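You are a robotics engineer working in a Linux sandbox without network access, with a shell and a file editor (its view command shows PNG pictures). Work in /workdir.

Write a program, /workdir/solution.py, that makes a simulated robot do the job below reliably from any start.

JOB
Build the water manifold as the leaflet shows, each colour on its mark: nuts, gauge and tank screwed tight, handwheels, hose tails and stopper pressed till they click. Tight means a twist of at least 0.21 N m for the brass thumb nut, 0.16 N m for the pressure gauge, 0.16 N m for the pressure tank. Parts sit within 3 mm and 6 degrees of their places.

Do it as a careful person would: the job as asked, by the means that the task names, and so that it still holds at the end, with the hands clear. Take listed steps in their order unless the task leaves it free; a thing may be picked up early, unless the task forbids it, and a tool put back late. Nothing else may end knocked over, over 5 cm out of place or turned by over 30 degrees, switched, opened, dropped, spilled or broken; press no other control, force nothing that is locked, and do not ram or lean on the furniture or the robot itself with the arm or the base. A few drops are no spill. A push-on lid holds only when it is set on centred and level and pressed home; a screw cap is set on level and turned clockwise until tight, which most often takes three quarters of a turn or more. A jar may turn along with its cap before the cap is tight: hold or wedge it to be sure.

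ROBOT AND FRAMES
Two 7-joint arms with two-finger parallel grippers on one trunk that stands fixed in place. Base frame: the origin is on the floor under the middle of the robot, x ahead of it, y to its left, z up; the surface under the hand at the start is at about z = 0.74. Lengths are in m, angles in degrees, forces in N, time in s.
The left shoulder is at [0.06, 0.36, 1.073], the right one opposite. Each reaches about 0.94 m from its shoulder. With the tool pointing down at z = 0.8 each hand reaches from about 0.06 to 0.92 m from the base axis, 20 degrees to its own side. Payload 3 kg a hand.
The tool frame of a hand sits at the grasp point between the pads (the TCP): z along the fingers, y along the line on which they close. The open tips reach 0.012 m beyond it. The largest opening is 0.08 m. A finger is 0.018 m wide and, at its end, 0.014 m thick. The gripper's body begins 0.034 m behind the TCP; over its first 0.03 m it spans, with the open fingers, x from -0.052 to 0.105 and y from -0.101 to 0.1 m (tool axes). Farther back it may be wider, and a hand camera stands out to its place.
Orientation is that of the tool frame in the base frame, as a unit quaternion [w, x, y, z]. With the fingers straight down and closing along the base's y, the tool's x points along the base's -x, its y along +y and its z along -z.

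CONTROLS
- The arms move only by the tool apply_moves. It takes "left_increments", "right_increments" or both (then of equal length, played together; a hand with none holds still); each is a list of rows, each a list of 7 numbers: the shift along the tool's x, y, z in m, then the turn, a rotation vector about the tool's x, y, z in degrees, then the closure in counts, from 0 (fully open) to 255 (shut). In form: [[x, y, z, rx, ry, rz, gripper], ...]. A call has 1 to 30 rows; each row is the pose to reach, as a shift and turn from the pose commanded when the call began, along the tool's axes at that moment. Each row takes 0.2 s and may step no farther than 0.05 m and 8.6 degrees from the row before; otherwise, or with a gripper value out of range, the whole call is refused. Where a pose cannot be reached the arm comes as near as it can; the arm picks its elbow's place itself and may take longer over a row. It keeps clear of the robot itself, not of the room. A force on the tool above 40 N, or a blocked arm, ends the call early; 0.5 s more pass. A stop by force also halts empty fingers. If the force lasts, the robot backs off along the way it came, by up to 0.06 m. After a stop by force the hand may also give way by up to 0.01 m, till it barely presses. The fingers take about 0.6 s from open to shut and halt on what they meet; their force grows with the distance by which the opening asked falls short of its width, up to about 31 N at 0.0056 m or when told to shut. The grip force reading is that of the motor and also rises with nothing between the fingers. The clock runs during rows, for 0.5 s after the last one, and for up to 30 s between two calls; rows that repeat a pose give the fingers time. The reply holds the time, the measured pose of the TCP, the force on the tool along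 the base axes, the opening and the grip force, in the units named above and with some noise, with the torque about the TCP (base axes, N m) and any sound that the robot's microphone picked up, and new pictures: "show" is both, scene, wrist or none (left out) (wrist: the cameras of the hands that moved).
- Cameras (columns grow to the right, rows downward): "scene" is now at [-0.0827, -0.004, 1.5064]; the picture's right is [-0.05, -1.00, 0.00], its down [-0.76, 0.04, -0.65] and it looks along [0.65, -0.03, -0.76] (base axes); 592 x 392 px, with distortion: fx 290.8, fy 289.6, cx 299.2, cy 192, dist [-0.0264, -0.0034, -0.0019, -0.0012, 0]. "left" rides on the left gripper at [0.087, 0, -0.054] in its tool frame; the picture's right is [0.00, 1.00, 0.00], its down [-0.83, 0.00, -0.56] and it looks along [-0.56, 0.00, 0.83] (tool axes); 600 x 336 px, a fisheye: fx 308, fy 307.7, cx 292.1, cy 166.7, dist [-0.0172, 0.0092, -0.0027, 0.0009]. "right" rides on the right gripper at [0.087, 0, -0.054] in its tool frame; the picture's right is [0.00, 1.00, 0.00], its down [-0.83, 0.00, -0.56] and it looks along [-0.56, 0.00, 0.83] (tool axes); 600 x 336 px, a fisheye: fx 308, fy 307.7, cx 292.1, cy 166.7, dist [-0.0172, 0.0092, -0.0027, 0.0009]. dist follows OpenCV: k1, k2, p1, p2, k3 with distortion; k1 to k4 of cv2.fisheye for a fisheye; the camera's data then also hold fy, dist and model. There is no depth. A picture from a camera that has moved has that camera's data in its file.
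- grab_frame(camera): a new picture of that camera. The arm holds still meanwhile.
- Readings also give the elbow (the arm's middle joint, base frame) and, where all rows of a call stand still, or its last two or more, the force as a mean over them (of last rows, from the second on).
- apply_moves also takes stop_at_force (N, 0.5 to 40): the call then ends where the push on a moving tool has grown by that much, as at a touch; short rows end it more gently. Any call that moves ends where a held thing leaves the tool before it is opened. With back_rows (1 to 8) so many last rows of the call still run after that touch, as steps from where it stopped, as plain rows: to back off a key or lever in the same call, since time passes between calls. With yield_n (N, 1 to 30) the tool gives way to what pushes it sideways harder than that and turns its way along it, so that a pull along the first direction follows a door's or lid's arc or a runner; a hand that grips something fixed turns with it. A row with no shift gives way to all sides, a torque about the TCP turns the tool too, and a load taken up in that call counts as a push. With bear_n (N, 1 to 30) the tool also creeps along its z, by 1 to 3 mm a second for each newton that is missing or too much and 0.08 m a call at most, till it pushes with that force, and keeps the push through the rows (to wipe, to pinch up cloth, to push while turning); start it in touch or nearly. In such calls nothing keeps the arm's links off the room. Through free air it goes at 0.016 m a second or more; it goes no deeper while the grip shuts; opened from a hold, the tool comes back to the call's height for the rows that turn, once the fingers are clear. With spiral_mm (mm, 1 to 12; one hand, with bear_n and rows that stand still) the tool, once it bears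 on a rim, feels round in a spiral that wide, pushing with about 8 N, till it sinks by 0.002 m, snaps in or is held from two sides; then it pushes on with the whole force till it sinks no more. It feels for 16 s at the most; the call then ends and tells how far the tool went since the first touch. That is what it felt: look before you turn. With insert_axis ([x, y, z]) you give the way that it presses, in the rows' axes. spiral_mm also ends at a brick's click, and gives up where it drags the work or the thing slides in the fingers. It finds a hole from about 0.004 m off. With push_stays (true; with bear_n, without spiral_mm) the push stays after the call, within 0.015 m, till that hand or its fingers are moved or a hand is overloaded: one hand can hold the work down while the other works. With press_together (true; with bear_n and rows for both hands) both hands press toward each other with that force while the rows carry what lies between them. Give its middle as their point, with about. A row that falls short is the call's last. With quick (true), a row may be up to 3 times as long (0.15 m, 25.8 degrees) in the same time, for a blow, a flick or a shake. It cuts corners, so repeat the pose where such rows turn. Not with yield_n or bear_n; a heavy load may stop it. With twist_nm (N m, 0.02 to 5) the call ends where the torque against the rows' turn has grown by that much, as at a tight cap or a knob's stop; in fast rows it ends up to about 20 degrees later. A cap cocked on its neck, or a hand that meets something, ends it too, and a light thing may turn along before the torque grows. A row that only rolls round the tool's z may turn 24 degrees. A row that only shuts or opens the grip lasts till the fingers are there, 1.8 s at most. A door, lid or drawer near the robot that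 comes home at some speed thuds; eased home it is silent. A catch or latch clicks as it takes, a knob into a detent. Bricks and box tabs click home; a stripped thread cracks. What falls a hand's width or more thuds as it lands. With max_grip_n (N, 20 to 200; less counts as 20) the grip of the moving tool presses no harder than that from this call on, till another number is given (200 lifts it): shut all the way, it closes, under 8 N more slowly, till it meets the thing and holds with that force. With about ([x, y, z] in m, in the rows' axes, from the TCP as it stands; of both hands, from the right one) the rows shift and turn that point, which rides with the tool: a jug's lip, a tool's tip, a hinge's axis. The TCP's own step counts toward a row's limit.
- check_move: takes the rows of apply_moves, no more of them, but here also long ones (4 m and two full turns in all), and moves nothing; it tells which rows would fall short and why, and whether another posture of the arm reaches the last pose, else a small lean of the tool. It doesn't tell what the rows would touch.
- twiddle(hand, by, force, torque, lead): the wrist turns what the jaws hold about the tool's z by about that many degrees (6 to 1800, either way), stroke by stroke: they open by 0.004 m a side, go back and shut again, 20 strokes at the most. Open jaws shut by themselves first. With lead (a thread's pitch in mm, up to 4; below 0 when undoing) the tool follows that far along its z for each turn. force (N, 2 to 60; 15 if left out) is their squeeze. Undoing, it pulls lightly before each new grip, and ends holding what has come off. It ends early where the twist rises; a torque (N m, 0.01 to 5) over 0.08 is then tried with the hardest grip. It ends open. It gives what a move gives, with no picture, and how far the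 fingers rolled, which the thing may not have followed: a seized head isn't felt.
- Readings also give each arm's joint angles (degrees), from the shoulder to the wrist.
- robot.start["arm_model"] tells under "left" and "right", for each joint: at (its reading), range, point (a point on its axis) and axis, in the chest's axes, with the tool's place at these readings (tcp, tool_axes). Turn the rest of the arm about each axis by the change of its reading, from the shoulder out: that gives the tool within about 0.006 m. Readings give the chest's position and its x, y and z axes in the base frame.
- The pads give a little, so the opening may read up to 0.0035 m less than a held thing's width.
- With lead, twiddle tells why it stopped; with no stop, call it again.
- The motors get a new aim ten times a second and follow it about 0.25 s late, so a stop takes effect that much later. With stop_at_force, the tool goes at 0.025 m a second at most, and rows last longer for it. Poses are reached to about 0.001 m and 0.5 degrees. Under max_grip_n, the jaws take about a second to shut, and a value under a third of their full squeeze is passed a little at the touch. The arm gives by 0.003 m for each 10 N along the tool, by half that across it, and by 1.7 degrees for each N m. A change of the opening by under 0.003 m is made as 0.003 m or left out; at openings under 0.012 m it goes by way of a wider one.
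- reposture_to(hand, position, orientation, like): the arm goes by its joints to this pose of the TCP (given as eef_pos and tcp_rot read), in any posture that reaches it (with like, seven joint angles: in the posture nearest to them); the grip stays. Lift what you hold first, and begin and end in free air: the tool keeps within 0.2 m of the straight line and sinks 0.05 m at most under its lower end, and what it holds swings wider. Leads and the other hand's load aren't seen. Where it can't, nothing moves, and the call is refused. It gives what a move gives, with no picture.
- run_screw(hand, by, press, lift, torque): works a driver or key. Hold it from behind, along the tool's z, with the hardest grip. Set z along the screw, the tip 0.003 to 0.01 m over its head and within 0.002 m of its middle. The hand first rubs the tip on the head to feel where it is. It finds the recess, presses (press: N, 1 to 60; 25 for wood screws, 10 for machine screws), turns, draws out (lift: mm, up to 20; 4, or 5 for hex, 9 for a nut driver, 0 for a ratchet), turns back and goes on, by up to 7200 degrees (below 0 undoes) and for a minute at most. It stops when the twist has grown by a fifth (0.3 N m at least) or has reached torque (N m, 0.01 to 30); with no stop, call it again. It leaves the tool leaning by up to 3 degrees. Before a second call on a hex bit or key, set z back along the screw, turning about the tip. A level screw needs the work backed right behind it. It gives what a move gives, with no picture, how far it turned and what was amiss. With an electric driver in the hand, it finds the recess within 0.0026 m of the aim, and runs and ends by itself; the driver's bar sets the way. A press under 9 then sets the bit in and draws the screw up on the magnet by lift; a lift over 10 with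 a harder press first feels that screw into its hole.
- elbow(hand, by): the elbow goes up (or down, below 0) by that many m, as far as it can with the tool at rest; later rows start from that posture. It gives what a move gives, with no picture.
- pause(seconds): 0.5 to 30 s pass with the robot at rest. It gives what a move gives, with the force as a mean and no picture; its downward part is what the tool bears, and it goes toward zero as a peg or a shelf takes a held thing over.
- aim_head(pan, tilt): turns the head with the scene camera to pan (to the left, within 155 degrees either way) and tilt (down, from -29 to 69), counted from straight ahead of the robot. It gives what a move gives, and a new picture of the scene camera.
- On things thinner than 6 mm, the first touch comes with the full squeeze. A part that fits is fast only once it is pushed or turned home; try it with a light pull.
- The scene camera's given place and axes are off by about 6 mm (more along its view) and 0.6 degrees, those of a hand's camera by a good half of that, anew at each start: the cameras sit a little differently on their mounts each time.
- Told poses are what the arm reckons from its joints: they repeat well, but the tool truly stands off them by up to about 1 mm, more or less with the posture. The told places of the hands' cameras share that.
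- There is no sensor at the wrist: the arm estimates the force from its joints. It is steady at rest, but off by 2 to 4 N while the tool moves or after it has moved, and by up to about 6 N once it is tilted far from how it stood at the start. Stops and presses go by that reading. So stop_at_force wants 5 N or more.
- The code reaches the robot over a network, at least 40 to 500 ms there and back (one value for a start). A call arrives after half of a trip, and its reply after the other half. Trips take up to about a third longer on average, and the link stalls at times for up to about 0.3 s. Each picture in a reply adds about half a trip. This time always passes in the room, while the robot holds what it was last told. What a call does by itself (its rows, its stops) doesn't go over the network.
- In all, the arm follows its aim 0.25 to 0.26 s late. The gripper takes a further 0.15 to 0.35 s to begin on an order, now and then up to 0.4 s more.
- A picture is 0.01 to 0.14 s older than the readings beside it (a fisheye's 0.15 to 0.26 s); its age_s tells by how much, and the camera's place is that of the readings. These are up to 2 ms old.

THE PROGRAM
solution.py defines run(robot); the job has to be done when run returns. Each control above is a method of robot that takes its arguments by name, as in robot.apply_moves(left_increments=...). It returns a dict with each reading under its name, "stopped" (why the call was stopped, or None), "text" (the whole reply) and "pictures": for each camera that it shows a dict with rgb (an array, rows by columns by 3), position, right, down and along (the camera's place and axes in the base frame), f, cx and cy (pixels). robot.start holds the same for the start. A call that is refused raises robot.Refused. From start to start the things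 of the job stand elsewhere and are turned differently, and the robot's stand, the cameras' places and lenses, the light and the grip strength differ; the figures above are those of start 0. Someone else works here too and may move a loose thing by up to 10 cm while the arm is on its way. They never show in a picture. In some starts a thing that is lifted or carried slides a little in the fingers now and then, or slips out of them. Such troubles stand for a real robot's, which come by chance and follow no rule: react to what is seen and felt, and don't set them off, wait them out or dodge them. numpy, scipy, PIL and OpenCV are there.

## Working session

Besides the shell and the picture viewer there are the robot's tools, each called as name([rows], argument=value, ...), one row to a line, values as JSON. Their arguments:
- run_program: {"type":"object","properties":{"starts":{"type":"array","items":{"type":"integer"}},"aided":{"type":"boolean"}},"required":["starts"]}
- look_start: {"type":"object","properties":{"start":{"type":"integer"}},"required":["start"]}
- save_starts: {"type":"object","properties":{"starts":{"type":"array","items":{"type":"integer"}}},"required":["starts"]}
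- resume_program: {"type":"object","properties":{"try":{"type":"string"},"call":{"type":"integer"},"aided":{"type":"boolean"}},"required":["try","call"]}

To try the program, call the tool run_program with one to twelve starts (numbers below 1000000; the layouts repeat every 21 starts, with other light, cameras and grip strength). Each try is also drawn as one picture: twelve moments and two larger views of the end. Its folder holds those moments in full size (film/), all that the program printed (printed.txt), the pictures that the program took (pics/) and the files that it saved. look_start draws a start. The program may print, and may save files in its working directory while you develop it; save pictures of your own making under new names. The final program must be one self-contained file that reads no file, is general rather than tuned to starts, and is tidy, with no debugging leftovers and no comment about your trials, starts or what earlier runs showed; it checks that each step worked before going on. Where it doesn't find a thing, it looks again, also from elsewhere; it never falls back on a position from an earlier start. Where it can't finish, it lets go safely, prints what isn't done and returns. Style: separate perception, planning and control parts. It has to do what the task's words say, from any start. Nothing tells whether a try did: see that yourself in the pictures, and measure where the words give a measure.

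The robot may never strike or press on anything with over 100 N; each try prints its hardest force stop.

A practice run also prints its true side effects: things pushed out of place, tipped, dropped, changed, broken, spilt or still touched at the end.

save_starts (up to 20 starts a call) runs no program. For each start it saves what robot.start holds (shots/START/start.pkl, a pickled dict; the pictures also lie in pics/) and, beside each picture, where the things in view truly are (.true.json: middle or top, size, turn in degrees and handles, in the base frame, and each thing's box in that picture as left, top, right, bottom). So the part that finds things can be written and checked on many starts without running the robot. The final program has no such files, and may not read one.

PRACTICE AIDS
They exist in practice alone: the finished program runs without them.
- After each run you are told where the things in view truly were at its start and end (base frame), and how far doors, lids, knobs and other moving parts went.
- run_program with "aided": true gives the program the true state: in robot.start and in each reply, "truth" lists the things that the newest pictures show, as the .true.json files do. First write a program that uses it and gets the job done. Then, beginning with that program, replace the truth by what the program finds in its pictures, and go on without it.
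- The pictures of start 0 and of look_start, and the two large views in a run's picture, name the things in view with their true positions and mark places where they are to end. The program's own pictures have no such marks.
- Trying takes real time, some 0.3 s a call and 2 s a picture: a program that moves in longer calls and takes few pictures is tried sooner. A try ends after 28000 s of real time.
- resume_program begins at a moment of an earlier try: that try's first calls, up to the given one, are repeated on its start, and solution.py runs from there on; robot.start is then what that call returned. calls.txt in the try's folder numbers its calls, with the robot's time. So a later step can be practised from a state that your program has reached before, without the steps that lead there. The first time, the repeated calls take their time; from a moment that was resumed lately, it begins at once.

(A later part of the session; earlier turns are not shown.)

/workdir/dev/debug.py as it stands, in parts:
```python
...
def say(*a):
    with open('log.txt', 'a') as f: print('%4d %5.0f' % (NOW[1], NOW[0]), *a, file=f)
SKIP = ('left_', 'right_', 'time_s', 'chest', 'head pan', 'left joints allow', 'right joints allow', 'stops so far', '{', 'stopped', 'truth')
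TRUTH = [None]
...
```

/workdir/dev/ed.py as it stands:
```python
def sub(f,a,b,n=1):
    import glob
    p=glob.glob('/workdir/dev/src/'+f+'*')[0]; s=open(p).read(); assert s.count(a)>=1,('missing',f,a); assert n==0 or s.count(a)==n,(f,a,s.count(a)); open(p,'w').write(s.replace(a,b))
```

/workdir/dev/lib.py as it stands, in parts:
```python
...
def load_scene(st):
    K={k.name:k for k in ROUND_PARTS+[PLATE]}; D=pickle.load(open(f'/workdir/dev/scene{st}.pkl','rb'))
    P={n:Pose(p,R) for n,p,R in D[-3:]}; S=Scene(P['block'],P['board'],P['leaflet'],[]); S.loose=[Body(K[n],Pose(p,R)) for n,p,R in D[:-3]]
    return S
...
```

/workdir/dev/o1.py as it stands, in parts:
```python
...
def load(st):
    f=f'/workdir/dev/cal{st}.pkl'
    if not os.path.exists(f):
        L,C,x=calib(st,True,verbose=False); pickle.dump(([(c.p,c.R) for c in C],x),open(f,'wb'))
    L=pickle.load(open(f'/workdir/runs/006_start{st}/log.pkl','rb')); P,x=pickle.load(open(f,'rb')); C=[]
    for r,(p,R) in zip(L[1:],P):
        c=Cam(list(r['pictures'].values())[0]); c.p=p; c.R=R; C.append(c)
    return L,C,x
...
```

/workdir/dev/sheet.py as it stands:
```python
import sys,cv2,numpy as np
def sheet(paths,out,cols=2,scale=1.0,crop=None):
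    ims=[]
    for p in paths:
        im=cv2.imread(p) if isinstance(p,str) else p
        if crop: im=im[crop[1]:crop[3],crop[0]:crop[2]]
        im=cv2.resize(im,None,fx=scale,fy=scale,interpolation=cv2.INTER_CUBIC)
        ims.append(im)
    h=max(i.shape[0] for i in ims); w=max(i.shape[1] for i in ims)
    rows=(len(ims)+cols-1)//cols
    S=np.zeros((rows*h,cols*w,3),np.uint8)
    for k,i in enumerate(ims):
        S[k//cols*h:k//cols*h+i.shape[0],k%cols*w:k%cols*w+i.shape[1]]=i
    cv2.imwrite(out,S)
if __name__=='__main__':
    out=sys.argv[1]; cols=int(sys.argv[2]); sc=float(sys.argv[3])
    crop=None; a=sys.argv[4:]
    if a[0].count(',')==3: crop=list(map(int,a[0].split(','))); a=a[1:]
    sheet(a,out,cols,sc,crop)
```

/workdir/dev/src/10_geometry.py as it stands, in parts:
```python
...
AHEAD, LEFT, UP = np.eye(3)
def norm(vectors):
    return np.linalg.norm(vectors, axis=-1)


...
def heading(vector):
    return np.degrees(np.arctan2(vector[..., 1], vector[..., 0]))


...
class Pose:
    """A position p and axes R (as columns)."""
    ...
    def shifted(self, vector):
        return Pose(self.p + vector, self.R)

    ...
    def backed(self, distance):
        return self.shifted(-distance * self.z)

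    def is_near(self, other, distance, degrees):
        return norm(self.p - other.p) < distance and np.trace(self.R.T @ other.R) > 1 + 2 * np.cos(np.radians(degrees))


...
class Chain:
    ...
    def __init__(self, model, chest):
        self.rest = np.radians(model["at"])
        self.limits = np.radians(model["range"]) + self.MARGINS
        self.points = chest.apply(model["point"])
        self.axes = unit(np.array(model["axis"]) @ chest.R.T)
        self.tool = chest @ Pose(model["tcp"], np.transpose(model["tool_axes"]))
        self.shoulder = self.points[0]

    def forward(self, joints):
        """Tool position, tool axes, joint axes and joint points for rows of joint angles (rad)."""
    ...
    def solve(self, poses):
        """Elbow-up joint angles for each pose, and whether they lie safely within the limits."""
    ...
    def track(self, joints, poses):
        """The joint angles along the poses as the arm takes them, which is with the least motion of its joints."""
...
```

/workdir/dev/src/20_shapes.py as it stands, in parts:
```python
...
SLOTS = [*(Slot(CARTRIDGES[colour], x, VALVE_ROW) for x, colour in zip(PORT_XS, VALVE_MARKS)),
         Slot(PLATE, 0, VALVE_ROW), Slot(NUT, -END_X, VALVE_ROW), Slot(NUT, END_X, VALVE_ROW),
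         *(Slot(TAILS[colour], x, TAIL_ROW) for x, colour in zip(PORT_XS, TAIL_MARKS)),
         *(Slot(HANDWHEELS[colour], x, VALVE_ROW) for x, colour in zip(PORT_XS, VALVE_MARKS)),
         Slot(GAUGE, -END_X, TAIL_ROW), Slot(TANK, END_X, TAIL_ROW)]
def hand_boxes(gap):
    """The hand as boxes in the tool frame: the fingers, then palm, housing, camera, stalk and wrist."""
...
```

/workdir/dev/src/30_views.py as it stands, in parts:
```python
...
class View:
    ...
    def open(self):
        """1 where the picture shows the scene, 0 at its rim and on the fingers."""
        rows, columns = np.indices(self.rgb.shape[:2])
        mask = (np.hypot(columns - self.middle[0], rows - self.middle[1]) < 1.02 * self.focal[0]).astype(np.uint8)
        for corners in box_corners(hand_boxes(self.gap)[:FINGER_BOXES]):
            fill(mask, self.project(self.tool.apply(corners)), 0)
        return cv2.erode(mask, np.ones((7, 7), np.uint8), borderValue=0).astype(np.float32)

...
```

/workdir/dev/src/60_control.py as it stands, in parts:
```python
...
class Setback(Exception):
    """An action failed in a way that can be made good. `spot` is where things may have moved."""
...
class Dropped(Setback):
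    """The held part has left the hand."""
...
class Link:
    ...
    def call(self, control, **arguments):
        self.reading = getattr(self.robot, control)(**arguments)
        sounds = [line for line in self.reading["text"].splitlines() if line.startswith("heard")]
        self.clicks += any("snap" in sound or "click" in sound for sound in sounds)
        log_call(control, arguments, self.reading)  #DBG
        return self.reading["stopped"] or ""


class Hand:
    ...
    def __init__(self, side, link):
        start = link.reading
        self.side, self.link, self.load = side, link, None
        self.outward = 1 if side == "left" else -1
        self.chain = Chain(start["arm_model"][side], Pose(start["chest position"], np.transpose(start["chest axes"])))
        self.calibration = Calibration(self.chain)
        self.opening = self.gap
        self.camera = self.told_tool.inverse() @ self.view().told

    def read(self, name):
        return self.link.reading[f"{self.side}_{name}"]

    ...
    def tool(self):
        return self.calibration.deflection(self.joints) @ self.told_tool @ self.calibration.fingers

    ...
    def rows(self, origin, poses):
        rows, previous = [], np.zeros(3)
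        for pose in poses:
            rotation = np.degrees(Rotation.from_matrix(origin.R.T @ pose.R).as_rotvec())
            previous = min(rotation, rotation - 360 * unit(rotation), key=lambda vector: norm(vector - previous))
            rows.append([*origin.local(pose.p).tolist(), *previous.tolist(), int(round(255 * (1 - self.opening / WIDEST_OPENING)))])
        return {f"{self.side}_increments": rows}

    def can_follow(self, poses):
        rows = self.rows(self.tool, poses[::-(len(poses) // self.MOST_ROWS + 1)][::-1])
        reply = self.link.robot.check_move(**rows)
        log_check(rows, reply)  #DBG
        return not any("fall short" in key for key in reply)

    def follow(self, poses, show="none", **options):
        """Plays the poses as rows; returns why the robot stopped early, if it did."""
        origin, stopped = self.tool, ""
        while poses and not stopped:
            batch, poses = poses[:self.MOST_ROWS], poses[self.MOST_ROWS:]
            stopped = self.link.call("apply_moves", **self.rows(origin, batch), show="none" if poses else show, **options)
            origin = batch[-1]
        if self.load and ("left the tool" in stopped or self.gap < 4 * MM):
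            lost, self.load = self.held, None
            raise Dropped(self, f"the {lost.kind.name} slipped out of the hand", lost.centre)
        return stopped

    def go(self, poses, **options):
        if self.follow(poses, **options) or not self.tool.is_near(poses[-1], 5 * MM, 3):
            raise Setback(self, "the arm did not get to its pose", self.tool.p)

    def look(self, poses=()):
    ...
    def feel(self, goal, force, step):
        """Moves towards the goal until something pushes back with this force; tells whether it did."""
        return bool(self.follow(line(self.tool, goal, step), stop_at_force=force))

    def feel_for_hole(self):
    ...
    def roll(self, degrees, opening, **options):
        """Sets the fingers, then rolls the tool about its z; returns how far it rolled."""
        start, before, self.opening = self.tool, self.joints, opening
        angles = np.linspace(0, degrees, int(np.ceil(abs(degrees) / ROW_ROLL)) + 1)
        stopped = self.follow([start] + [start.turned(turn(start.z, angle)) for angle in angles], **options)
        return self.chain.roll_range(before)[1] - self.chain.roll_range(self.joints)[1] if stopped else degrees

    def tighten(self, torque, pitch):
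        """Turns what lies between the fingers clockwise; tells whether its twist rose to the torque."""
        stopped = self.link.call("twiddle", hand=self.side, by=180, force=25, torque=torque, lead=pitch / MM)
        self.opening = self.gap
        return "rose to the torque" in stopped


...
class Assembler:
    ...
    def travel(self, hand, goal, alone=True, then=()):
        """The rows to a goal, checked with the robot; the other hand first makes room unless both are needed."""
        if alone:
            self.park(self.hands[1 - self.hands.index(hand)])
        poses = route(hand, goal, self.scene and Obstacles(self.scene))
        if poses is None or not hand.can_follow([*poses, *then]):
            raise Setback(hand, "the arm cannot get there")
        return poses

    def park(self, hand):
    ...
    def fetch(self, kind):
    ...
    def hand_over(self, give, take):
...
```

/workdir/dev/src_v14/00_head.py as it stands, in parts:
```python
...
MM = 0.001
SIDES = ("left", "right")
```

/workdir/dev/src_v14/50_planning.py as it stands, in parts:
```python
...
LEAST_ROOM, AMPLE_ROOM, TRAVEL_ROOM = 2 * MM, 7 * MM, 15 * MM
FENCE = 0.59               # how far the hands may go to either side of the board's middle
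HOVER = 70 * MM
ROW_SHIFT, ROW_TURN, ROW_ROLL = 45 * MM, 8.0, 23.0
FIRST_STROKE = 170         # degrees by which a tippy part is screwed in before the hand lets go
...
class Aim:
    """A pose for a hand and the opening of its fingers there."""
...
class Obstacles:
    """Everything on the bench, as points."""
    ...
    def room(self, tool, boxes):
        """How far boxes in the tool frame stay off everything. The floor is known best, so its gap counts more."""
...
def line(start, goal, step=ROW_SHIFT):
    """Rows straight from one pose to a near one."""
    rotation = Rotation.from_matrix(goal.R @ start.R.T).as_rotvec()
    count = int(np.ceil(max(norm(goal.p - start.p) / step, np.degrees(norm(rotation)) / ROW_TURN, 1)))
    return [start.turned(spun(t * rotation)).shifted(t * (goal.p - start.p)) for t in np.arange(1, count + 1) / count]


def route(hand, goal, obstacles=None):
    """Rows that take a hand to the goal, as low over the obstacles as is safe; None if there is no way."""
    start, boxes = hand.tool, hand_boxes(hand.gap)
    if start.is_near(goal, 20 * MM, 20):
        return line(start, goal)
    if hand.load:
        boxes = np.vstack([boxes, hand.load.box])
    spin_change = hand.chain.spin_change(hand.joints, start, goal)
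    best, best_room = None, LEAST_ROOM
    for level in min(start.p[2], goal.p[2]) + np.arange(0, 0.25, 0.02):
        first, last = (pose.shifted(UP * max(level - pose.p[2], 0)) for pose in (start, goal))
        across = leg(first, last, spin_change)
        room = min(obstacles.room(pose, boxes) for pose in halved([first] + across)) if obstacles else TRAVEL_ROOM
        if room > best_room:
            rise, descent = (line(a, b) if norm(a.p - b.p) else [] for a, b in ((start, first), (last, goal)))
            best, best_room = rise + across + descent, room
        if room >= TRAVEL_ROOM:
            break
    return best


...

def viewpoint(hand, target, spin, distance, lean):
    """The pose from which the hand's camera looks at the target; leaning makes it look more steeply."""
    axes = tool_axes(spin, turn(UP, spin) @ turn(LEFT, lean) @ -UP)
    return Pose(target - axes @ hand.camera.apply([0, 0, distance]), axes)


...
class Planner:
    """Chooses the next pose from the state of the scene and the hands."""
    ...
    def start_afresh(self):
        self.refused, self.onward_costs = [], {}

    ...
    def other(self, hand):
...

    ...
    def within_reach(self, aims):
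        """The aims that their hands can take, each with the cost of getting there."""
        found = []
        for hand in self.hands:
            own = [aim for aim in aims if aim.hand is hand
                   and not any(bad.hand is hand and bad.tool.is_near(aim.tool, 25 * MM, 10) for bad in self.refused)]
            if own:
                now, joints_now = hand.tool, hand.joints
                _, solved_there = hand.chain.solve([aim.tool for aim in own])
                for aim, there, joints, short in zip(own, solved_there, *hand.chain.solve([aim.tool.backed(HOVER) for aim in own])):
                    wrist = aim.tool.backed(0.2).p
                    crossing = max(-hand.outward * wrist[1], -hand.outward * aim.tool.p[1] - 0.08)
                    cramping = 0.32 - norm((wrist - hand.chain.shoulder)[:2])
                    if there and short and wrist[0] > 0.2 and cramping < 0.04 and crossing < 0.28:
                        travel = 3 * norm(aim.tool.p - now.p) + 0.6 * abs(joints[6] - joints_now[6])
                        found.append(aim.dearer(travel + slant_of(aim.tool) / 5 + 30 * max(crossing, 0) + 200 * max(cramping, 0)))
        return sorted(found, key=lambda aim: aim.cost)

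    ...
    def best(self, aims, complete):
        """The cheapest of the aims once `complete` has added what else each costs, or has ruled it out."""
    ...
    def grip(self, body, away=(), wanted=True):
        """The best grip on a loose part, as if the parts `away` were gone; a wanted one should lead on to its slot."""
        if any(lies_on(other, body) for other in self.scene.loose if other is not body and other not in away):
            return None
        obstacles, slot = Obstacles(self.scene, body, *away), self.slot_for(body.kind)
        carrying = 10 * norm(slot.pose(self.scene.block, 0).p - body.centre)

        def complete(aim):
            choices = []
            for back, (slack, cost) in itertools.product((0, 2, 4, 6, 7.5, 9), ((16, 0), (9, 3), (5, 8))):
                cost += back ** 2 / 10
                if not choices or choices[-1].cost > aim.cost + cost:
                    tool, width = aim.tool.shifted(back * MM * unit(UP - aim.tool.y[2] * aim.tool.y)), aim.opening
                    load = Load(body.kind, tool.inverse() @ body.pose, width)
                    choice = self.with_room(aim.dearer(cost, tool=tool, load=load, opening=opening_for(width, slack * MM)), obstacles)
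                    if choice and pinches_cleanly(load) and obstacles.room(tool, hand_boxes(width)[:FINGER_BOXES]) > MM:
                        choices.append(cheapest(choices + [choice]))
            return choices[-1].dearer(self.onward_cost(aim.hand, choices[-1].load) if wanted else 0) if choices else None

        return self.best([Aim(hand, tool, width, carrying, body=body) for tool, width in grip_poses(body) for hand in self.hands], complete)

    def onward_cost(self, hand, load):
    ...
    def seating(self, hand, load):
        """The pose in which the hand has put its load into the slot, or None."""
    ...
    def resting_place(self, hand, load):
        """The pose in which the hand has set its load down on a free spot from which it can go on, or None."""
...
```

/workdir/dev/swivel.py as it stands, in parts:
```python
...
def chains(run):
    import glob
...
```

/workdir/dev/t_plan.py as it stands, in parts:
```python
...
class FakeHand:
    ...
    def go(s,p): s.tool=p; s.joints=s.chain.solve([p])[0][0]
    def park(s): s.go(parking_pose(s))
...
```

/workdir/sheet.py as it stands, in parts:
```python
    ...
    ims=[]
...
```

```bash
cd /workdir; export OMP_NUM_THREADS=1; cat > dev/t_post.py <<'EOF'
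exec(open('/workdir/dev/t_plan.py').read().split("def simulate")[0])
import collections
ST=collections.defaultdict(list)
def simulate(S,H):
    P=Planner(S,H)
    def travel(h,goal,tag,then=()):
        r=route(h,goal,Obstacles(S))
        if r is None: h.go(goal); return
        q0=h.joints; J=h.chain.track(h.joints,r+list(then)); pts=h.chain.forward(J)[3]
        out=(h.outward*(pts[:,3,1]-S.board.p[1])).max(); base=h.outward*(h.chain.shoulder[1]-S.board.p[1])
        lim=np.degrees(np.minimum(J-(h.chain.limits-h.chain.MARGINS)[:,0],(h.chain.limits-h.chain.MARGINS)[:,1]-J).min(0))
        ST[tag].append((abs(np.degrees(q0[2])),abs(np.degrees(J[-1,2])),out,out-base,lim.min(),lim.argmin(),abs(np.degrees(J[-1,1]))))
        h.tool=(r+list(then))[-1]; h.joints=J[-1]
        if abs(J[-1,2])>np.radians(LIM): h.joints=h.chain.solve([h.tool])[0][0]
    def move(h,goal): h.joints=h.chain.track(h.joints,line(h.tool,goal))[-1]; h.tool=goal
    for slot in SLOTS:
        P.start_afresh()
        for it in range(12):
            h=next((h for h in H if h.load),None)
            if h is None:
                a=P.fetch(slot.kind)
                if a is None: break
                P.other(a.hand).park(); a.hand.gap=a.opening; travel(a.hand,a.tool.backed(HOVER),'pick',line(a.tool.backed(HOVER),a.tool)); S.loose.remove(a.body); a.hand.load=a.load; a.hand.gap=a.load.width; move(a.hand,a.tool.shifted(0.025*UP))
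            elif h.load.kind is slot.kind and (a:=P.seating(h,h.load)):
                P.other(h).park(); travel(h,a.tool.shifted(UP*(slot.kind.touch-slot.kind.entered+0.015)),'seat after over' if it>1 else 'seat'); h.load=None; S.filled.append(slot); move(h,a.tool.backed(0.05)); break
            elif h.load.kind is slot.kind and (m:=P.hand_over(h,h.load)):
                travel(h,m[0].tool,'give'); travel(m[1].hand,m[1].tool.backed(HOVER),'take',line(m[1].tool.backed(HOVER),m[1].tool)); h.load=None; h.park(); m[1].hand.load=m[1].load; m[1].hand.gap=m[1].load.width
            else:
                a=P.resting_place(h,h.load)
                if a is None: break
                travel(h,a.tool.shifted(0.02*UP),'rest'); h.load=None; S.loose.append(a.body); move(h,a.tool.backed(HOVER))
        if slot not in S.filled:
            S.filled.append(slot)
            for h in H: h.load=None
LIM=45
for st in (0,1,3,4,6,9,10,13):
    S=load_scene(st); C=chains(pickle.load(open(f'/workdir/shots/{st}/start.pkl','rb'))); H=[FakeHand(k,C[k]) for k in SIDES]; simulate(S,H)
for k,v in ST.items():
    v=np.array(v); print(k,len(v),'end q3 pct50/80/95/max',np.percentile(v[:,1],[50,80,95,100]),'elbow out',np.percentile(v[:,2],[50,95,100]),'over shoulder',np.percentile(v[:,3],[50,95,100]),'limit',np.percentile(v[:,4],[0,5,20]),v[v[:,4]<3,5])
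EOF
time python3 dev/t_post.py
```

```text
pick 147 end q3 pct50/80/95/max [ 7.44 13.   24.38 47.08] elbow out [0.36 0.52 0.55] over shoulder [-0.    0.06  0.1 ] limit [-0.64  8.08 16.83] [6. 6.]
seat 91 end q3 pct50/80/95/max [16.54 21.68 34.49 61.5 ] elbow out [0.35 0.48 0.52] over shoulder [-0.02  0.05  0.09] limit [-136.37    5.7    16.56] [6. 6.]
give 44 end q3 pct50/80/95/max [50.32 76.57 80.86 82.7 ] elbow out [0.36 0.57 0.61] over shoulder [0.01 0.11 0.14] limit [ 9.3   9.62 17.32] []
take 44 end q3 pct50/80/95/max [23.26 24.88 25.52 28.83] elbow out [0.34 0.53 0.54] over shoulder [-0.    0.02  0.03] limit [20.77 23.92 30.82] []
seat after over 45 end q3 pct50/80/95/max [ 9.32 13.19 19.57 28.83] elbow out [0.29 0.47 0.49] over shoulder [-0.05 -0.03 -0.01] limit [13.07 16.39 23.1 ] []
rest 11 end q3 pct50/80/95/max [14.08 18.8  27.97 30.06] elbow out [0.32 0.47 0.52] over shoulder [-0.04  0.04  0.07] limit [ 8.75 16.5  24.57] []
real	7m51.324s
user	7m49.384s
sys	0m1.585s
```

```bash
cd /workdir; export OMP_NUM_THREADS=1; cat > /tmp/e7.py <<'EOF'
exec(open('/workdir/dev/ed.py').read())
sub('10','''        self.limits = np.radians(model["range"]) + self.MARGINS
''','''        self.range = np.radians(model["range"])
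        self.limits = self.range + self.MARGINS
''')
sub('50','''HOVER = 70 * MM
''','''ARM_FENCE = 0.48           # and how far the elbows and wrists may
HOVER = 70 * MM
''')
sub('50','''def viewpoint(hand''','''def sticks_out(hand, joints, scene):
    """For rows of joint angles, whether the elbow or the wrist is too far out to the side."""
    lateral = hand.outward * (hand.chain.forward(joints)[3][..., 1] - scene.board.p[1])
    return lateral[:, 3:6].max(1) > np.maximum(ARM_FENCE, lateral[:, 0] + 0.05)


def keeps_posture(hand, poses, scene):
    """Whether the arm follows the poses within its range, with its elbow kept in, and does not end up twisted."""
    path = hand.chain.track(hand.joints, poses)
    spare = np.minimum(path - hand.chain.range[:, 0], hand.chain.range[:, 1] - path).min()
    return spare > np.radians(2) and abs(path[-1, 2]) < np.radians(45) and not (scene and sticks_out(hand, path, scene).any())


def aloft(hand, pose):
    """The pose, raised so far that the arm may go by its joints there."""
    return pose.shifted(UP * max(0.96 + (hand.load.kind.radius if hand.load else 0) - pose.p[2], 0))


def swings_clear(hand, joints, obstacles):
    """Whether the hand meets nothing while all joints turn evenly to these angles."""
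    places, axes, _, _ = hand.chain.forward(np.linspace(hand.joints, joints, 16))
    return all(obstacles.room(Pose(p, R), outer_boxes(hand)) >= LEAST_ROOM for p, R in zip(places, axes))


def viewpoint(hand''')
sub('50','''    start, boxes = hand.tool, hand_boxes(hand.gap)
    if start.is_near(goal, 20 * MM, 20):
        return line(start, goal)
    if hand.load:
        boxes = np.vstack([boxes, hand.load.box])
''','''    start, boxes = hand.tool, outer_boxes(hand)
    if start.is_near(goal, 20 * MM, 20):
        return line(start, goal)
''')
sub('50','''def route(hand''','''def outer_boxes(hand):
    return np.vstack([hand_boxes(hand.gap), *([hand.load.box] if hand.load else [])])


def route(hand''')
sub('50','''                _, solved_there = hand.chain.solve([aim.tool for aim in own])
                for aim, there, joints, short in zip(own, solved_there,''','''                joints_there, solved_there = hand.chain.solve([aim.tool for aim in own])
                solved_there &= ~sticks_out(hand, joints_there, self.scene)
                for aim, there, joints, short in zip(own, solved_there,''')
sub('50','''        return self.best([Aim(hand, tool, width, carrying, body=body) for tool, width in grip_poses(body) for hand in self.hands], complete)
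''','''        return self.best([Aim(hand, tool, width, carrying + 800 * max(norm((tool.p - body.centre)[:2]) - 0.03, 0), body=body)
                          for tool, width in grip_poses(body) for hand in self.hands], complete)
''')
# control
sub('60','''        self.side, self.link, self.load = side, link, None
''','''        self.side, self.link, self.load, self.unreached = side, link, None, None
''')
sub('60','''        origin, stopped = self.tool, ""
        while poses and not stopped:
            batch, poses = poses[:self.MOST_ROWS], poses[self.MOST_ROWS:]
            stopped = self.link.call("apply_moves", **self.rows(origin, batch), show="none" if poses else show, **options)
            origin = batch[-1]
        if self.load and ("left the tool" in stopped or self.gap < 4 * MM):
            lost, self.load = self.held, None
            raise Dropped(self, f"the {lost.kind.name} slipped out of the hand", lost.centre)
        return stopped

    def go(self, poses, **options):
        if self.follow(poses, **options) or not self.tool.is_near(poses[-1], 5 * MM, 3):
            raise Setback(self, "the arm did not get to its pose", self.tool.p)
''','''        origin, stopped = self.unreached or self.tool, ""
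        while poses and not stopped:
            batch, poses = poses[:self.MOST_ROWS], poses[self.MOST_ROWS:]
            stopped = self.command("apply_moves", **self.rows(origin, batch), show="none" if poses else show, **options)
            origin = batch[-1]
        return stopped

    def go(self, poses, **options):
        if self.follow(poses, **options) or not self.tool.is_near(poses[-1], 8 * MM, 3):
            raise Setback(self, "the arm did not get to its pose", self.tool.p)

    def swing_to(self, pose, joints):
        """Goes to the pose by the arm's joints, in the posture nearest to these angles."""
        orientation = np.roll(Rotation.from_matrix(pose.R).as_quat(), 1).tolist()
        try:
            self.command("reposture_to", hand=self.side, position=pose.p.tolist(), orientation=orientation, like=np.degrees(joints).tolist())
        except self.link.robot.Refused as refusal:
            say("REFUSED", refusal)  #DBG
            return False
        return True
''')
sub('60','''    def follow(self, poses, show''','''    def command(self, control, **arguments):
        """Uses a control of the robot; returns why it stopped early, if it did."""
        stopped, self.unreached = self.link.call(control, **arguments), None
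        if self.load and ("left the tool" in stopped or self.gap < 4 * MM):
            lost, self.load = self.held, None
            raise Dropped(self, f"the {lost.kind.name} slipped out of the hand", lost.centre)
        return stopped

    def follow(self, poses, show''')
sub('60','''        return bool(self.follow(line(self.tool, goal, step), stop_at_force=force))
''','''        stopped = self.follow(line(self.unreached or self.tool, goal, step), stop_at_force=force)
        if not stopped and norm(self.tool.p - goal.p) > 1.5 * MM:
            self.unreached = goal   # rows count from the pose that the arm was last told
        return bool(stopped)
''')
sub('60','''self.link.call("twiddle"''','''self.command("twiddle"''')
sub('60','''        poses = route(hand, goal, self.scene and Obstacles(self.scene))
        if poses is None or not hand.can_follow([*poses, *then]):
            raise Setback(hand, "the arm cannot get there")
        return poses
''','''        obstacles = self.scene and Obstacles(self.scene)
        poses = route(hand, goal, obstacles)
        if poses and not keeps_posture(hand, [*poses, *then], self.scene):
            self.reposture(hand, goal, obstacles)
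            poses = route(hand, goal, obstacles)
        if poses is None or not hand.can_follow([*poses, *then]):
            raise Setback(hand, "the arm cannot get there")
        return poses

    @staticmethod
    def reposture(hand, goal, obstacles):
        """Brings the arm into its elbow-up posture: over the goal if it can, else where it is."""
        rise = line(hand.tool, aloft(hand, hand.tool))
        if not hand.tool.is_near(rise[-1], 5 * MM, 5):
            if not hand.can_follow(rise):
                return
            hand.go(rise)
        poses = [aloft(hand, goal), hand.tool]
        for pose, joints, solved in zip(poses, *hand.chain.solve(poses)):
            if solved and (not obstacles or swings_clear(hand, joints, obstacles)) and hand.swing_to(pose, joints):
                return
''')
EOF
python3 /tmp/e7.py; sed -i "s/SKIP = ('left_'/SKIP = ('hardest press', 'left_'/" dev/debug.py; grep -h "hardest" runs/014_start1/log.txt | head -2;  cat dev/t_why.py; python3 dev/t_why.py "[(5,'blue hose tail',(0.315,-0.386))]"; python3 - <<'EOF'
exec(open('/workdir/dev/lib.py').read())
S=load_scene(5); print(S.board.p,heading(S.board.x))
for b in S.loose: print(b.kind.name,b.centre,round(b.tilt),round(heading(b.pose.z)))
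EOF
```

```text
 325   711    > apply_moves {} stopped in row 9 (right hand): the arm was blocked (forearm on something outside); the commanded pose is now the measured one ['the right forearm leant on something, up to 72 N', 'hardest press of base, trunk or arm so far: 65 N']
 326   713    > apply_moves {} stopped in row 4 (right hand): the arm was blocked (forearm on something outside); the commanded pose is now the measured one ['the right forearm leant on something, up to 51 N', 'hardest press of base, trunk or arm so far: 65 N']
exec(open('/workdir/dev/t_plan.py').read().split("if __name__")[0])
import collections
def setup(st,upto):
    S=load_scene(st); C=chains(pickle.load(open(f'/workdir/shots/{st}/start.pkl','rb'))); H=[FakeHand(k,C[k]) for k in SIDES]
    for slot in SLOTS:
        if upto in slot.kind.name: break
        S.filled.append(slot); S.loose.remove(next(b for b in S.loose if b.kind is slot.kind))
    return S,H,Planner(S,H)
def top(S,body,tools=(),half=0.13,size=400):
    im=np.full((size,size,3),90,np.uint8); c=body.centre
    def uv(p): return np.column_stack([size/2-(p[:,1]-c[1])/half*size/2,size/2-(p[:,0]-c[0])/half*size/2]).astype(int)
    for b in S.bodies()+[Body(BOARD_RIM,S.board)]:
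        for so in b.kind.solids:
            P=b.pose.apply(so.skin); P=P[P[:,2]<0.86]
            for u,v in uv(P): 
                if 0<=u<size and 0<=v<size: cv2.circle(im,(u,v),1,[int(x) for x in COL[so.colour]] if so.colour!=GREY else (200,200,200),-1)
    for t,o in tools:
        for cs in box_corners(hand_boxes(o)[[0,3,6,10]]): cv2.polylines(im,[cv2.convexHull(uv(t.apply(cs)).astype(np.int32))],True,(0,255,0))
    return im
def why(S,H,P,body):
    print(body.kind.name,body.centre,'tilt %.0f yaw %.0f'%(body.tilt,heading(body.pose.z)),'low %.1f'%((body.skin[:,2]-S.floor(body.skin)).min()*1000),'under',[o.kind.name for o in S.loose if o is not body and lies_on(o,body)])
    O=Obstacles(S,body); aims=[Aim(h,t,w) for t,w in grip_poses(body) for h in H]; R=P.within_reach(aims); print('  poses',len(aims),'in reach',len(R)); rows=[]
    for a in R:
        best=max((O.room(a.tool.backed(b*MM),swept_hand(opening_for(a.opening,5*MM))),b) for b in (0,2,4,6,7.5)); t=a.tool.backed(best[1]*MM); load=Load(body.kind,t.inverse()@body.pose,a.opening)
        rows.append((best[0],a.hand.side[0],round(angle_between(load.pose.z,-UP)),round(slant_of(t)),round(a.opening*1000),best[1],pinches_cleanly(load),round(O.room(t,hand_boxes(a.opening)[:6])*1000,1),t))
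    rows.sort(key=lambda r:-r[0])
    for r in [r for r in rows if r[6]][:3]+[r for r in rows if not r[6]][:2]: print('   room %.1f'%(r[0]*1000),*r[1:8])
    g=P.grip(body); print('  ->',g and desc(g))
    return top(S,body,[(g.tool,g.opening)] if g else [])
if __name__=='__main__':
    ims=[]
    for st,name,p in eval(sys.argv[1]):
        S,H,P=setup(st,name); S0=load_scene(st); b=min((b for b in S.loose if name in b.kind.name),key=lambda b:norm(b.centre[:2]-p)); print('==',st,end=' '); ims.append(why(S,H,P,b))
    sheet(ims,'/workdir/v/a.png',4)
== 5 blue hose tail [ 0.32 -0.39  0.75] tilt 99 yaw -135 low -0.5 under []
  poses 456 in reach 92
   room -1.6 r 130 34 12 7.5 True -2.3
   room -1.7 r 110 11 12 7.5 True -1.7
   room -3.2 r 130 31 20 2 True -3.2
   room -100.1 r 70 41 12 0 False -18.3
   room -102.8 r 70 41 12 0 False -18.3
  -> None
[0.5  0.01 0.75] -90.22783855064915
keeper plate [0.39 0.01 0.76] 0 90
pressure tank [ 0.64 -0.15  0.77] 92 -72
red hose tail [0.32 0.08 0.75] 79 -18
pressure gauge [0.65 0.27 0.77] 0 6
blue hose tail [ 0.35 -0.33  0.76] 90 -95
blue hose tail [ 0.32 -0.39  0.75] 99 -135
blue handwheel [ 0.31 -0.26  0.75] 0 -36
red handwheel [0.4  0.4  0.76] 0 39
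red handwheel [0.54 0.42 0.76] 0 80
thumb nut [0.55 0.36 0.76] 0 -117
thumb nut [ 0.42 -0.35  0.76] 0 130
red cartridge [0.38 0.21 0.78] 0 -38
blue handwheel [ 0.46 -0.42  0.75] 41 -87
red cartridge [0.65 0.42 0.78] 0 -125
blue cartridge [ 0.32 -0.17  0.77] 0 78
blue cartridge [ 0.64 -0.37  0.78] 0 96
blanking stopper [0.54 0.29 0.76] 82 49
```

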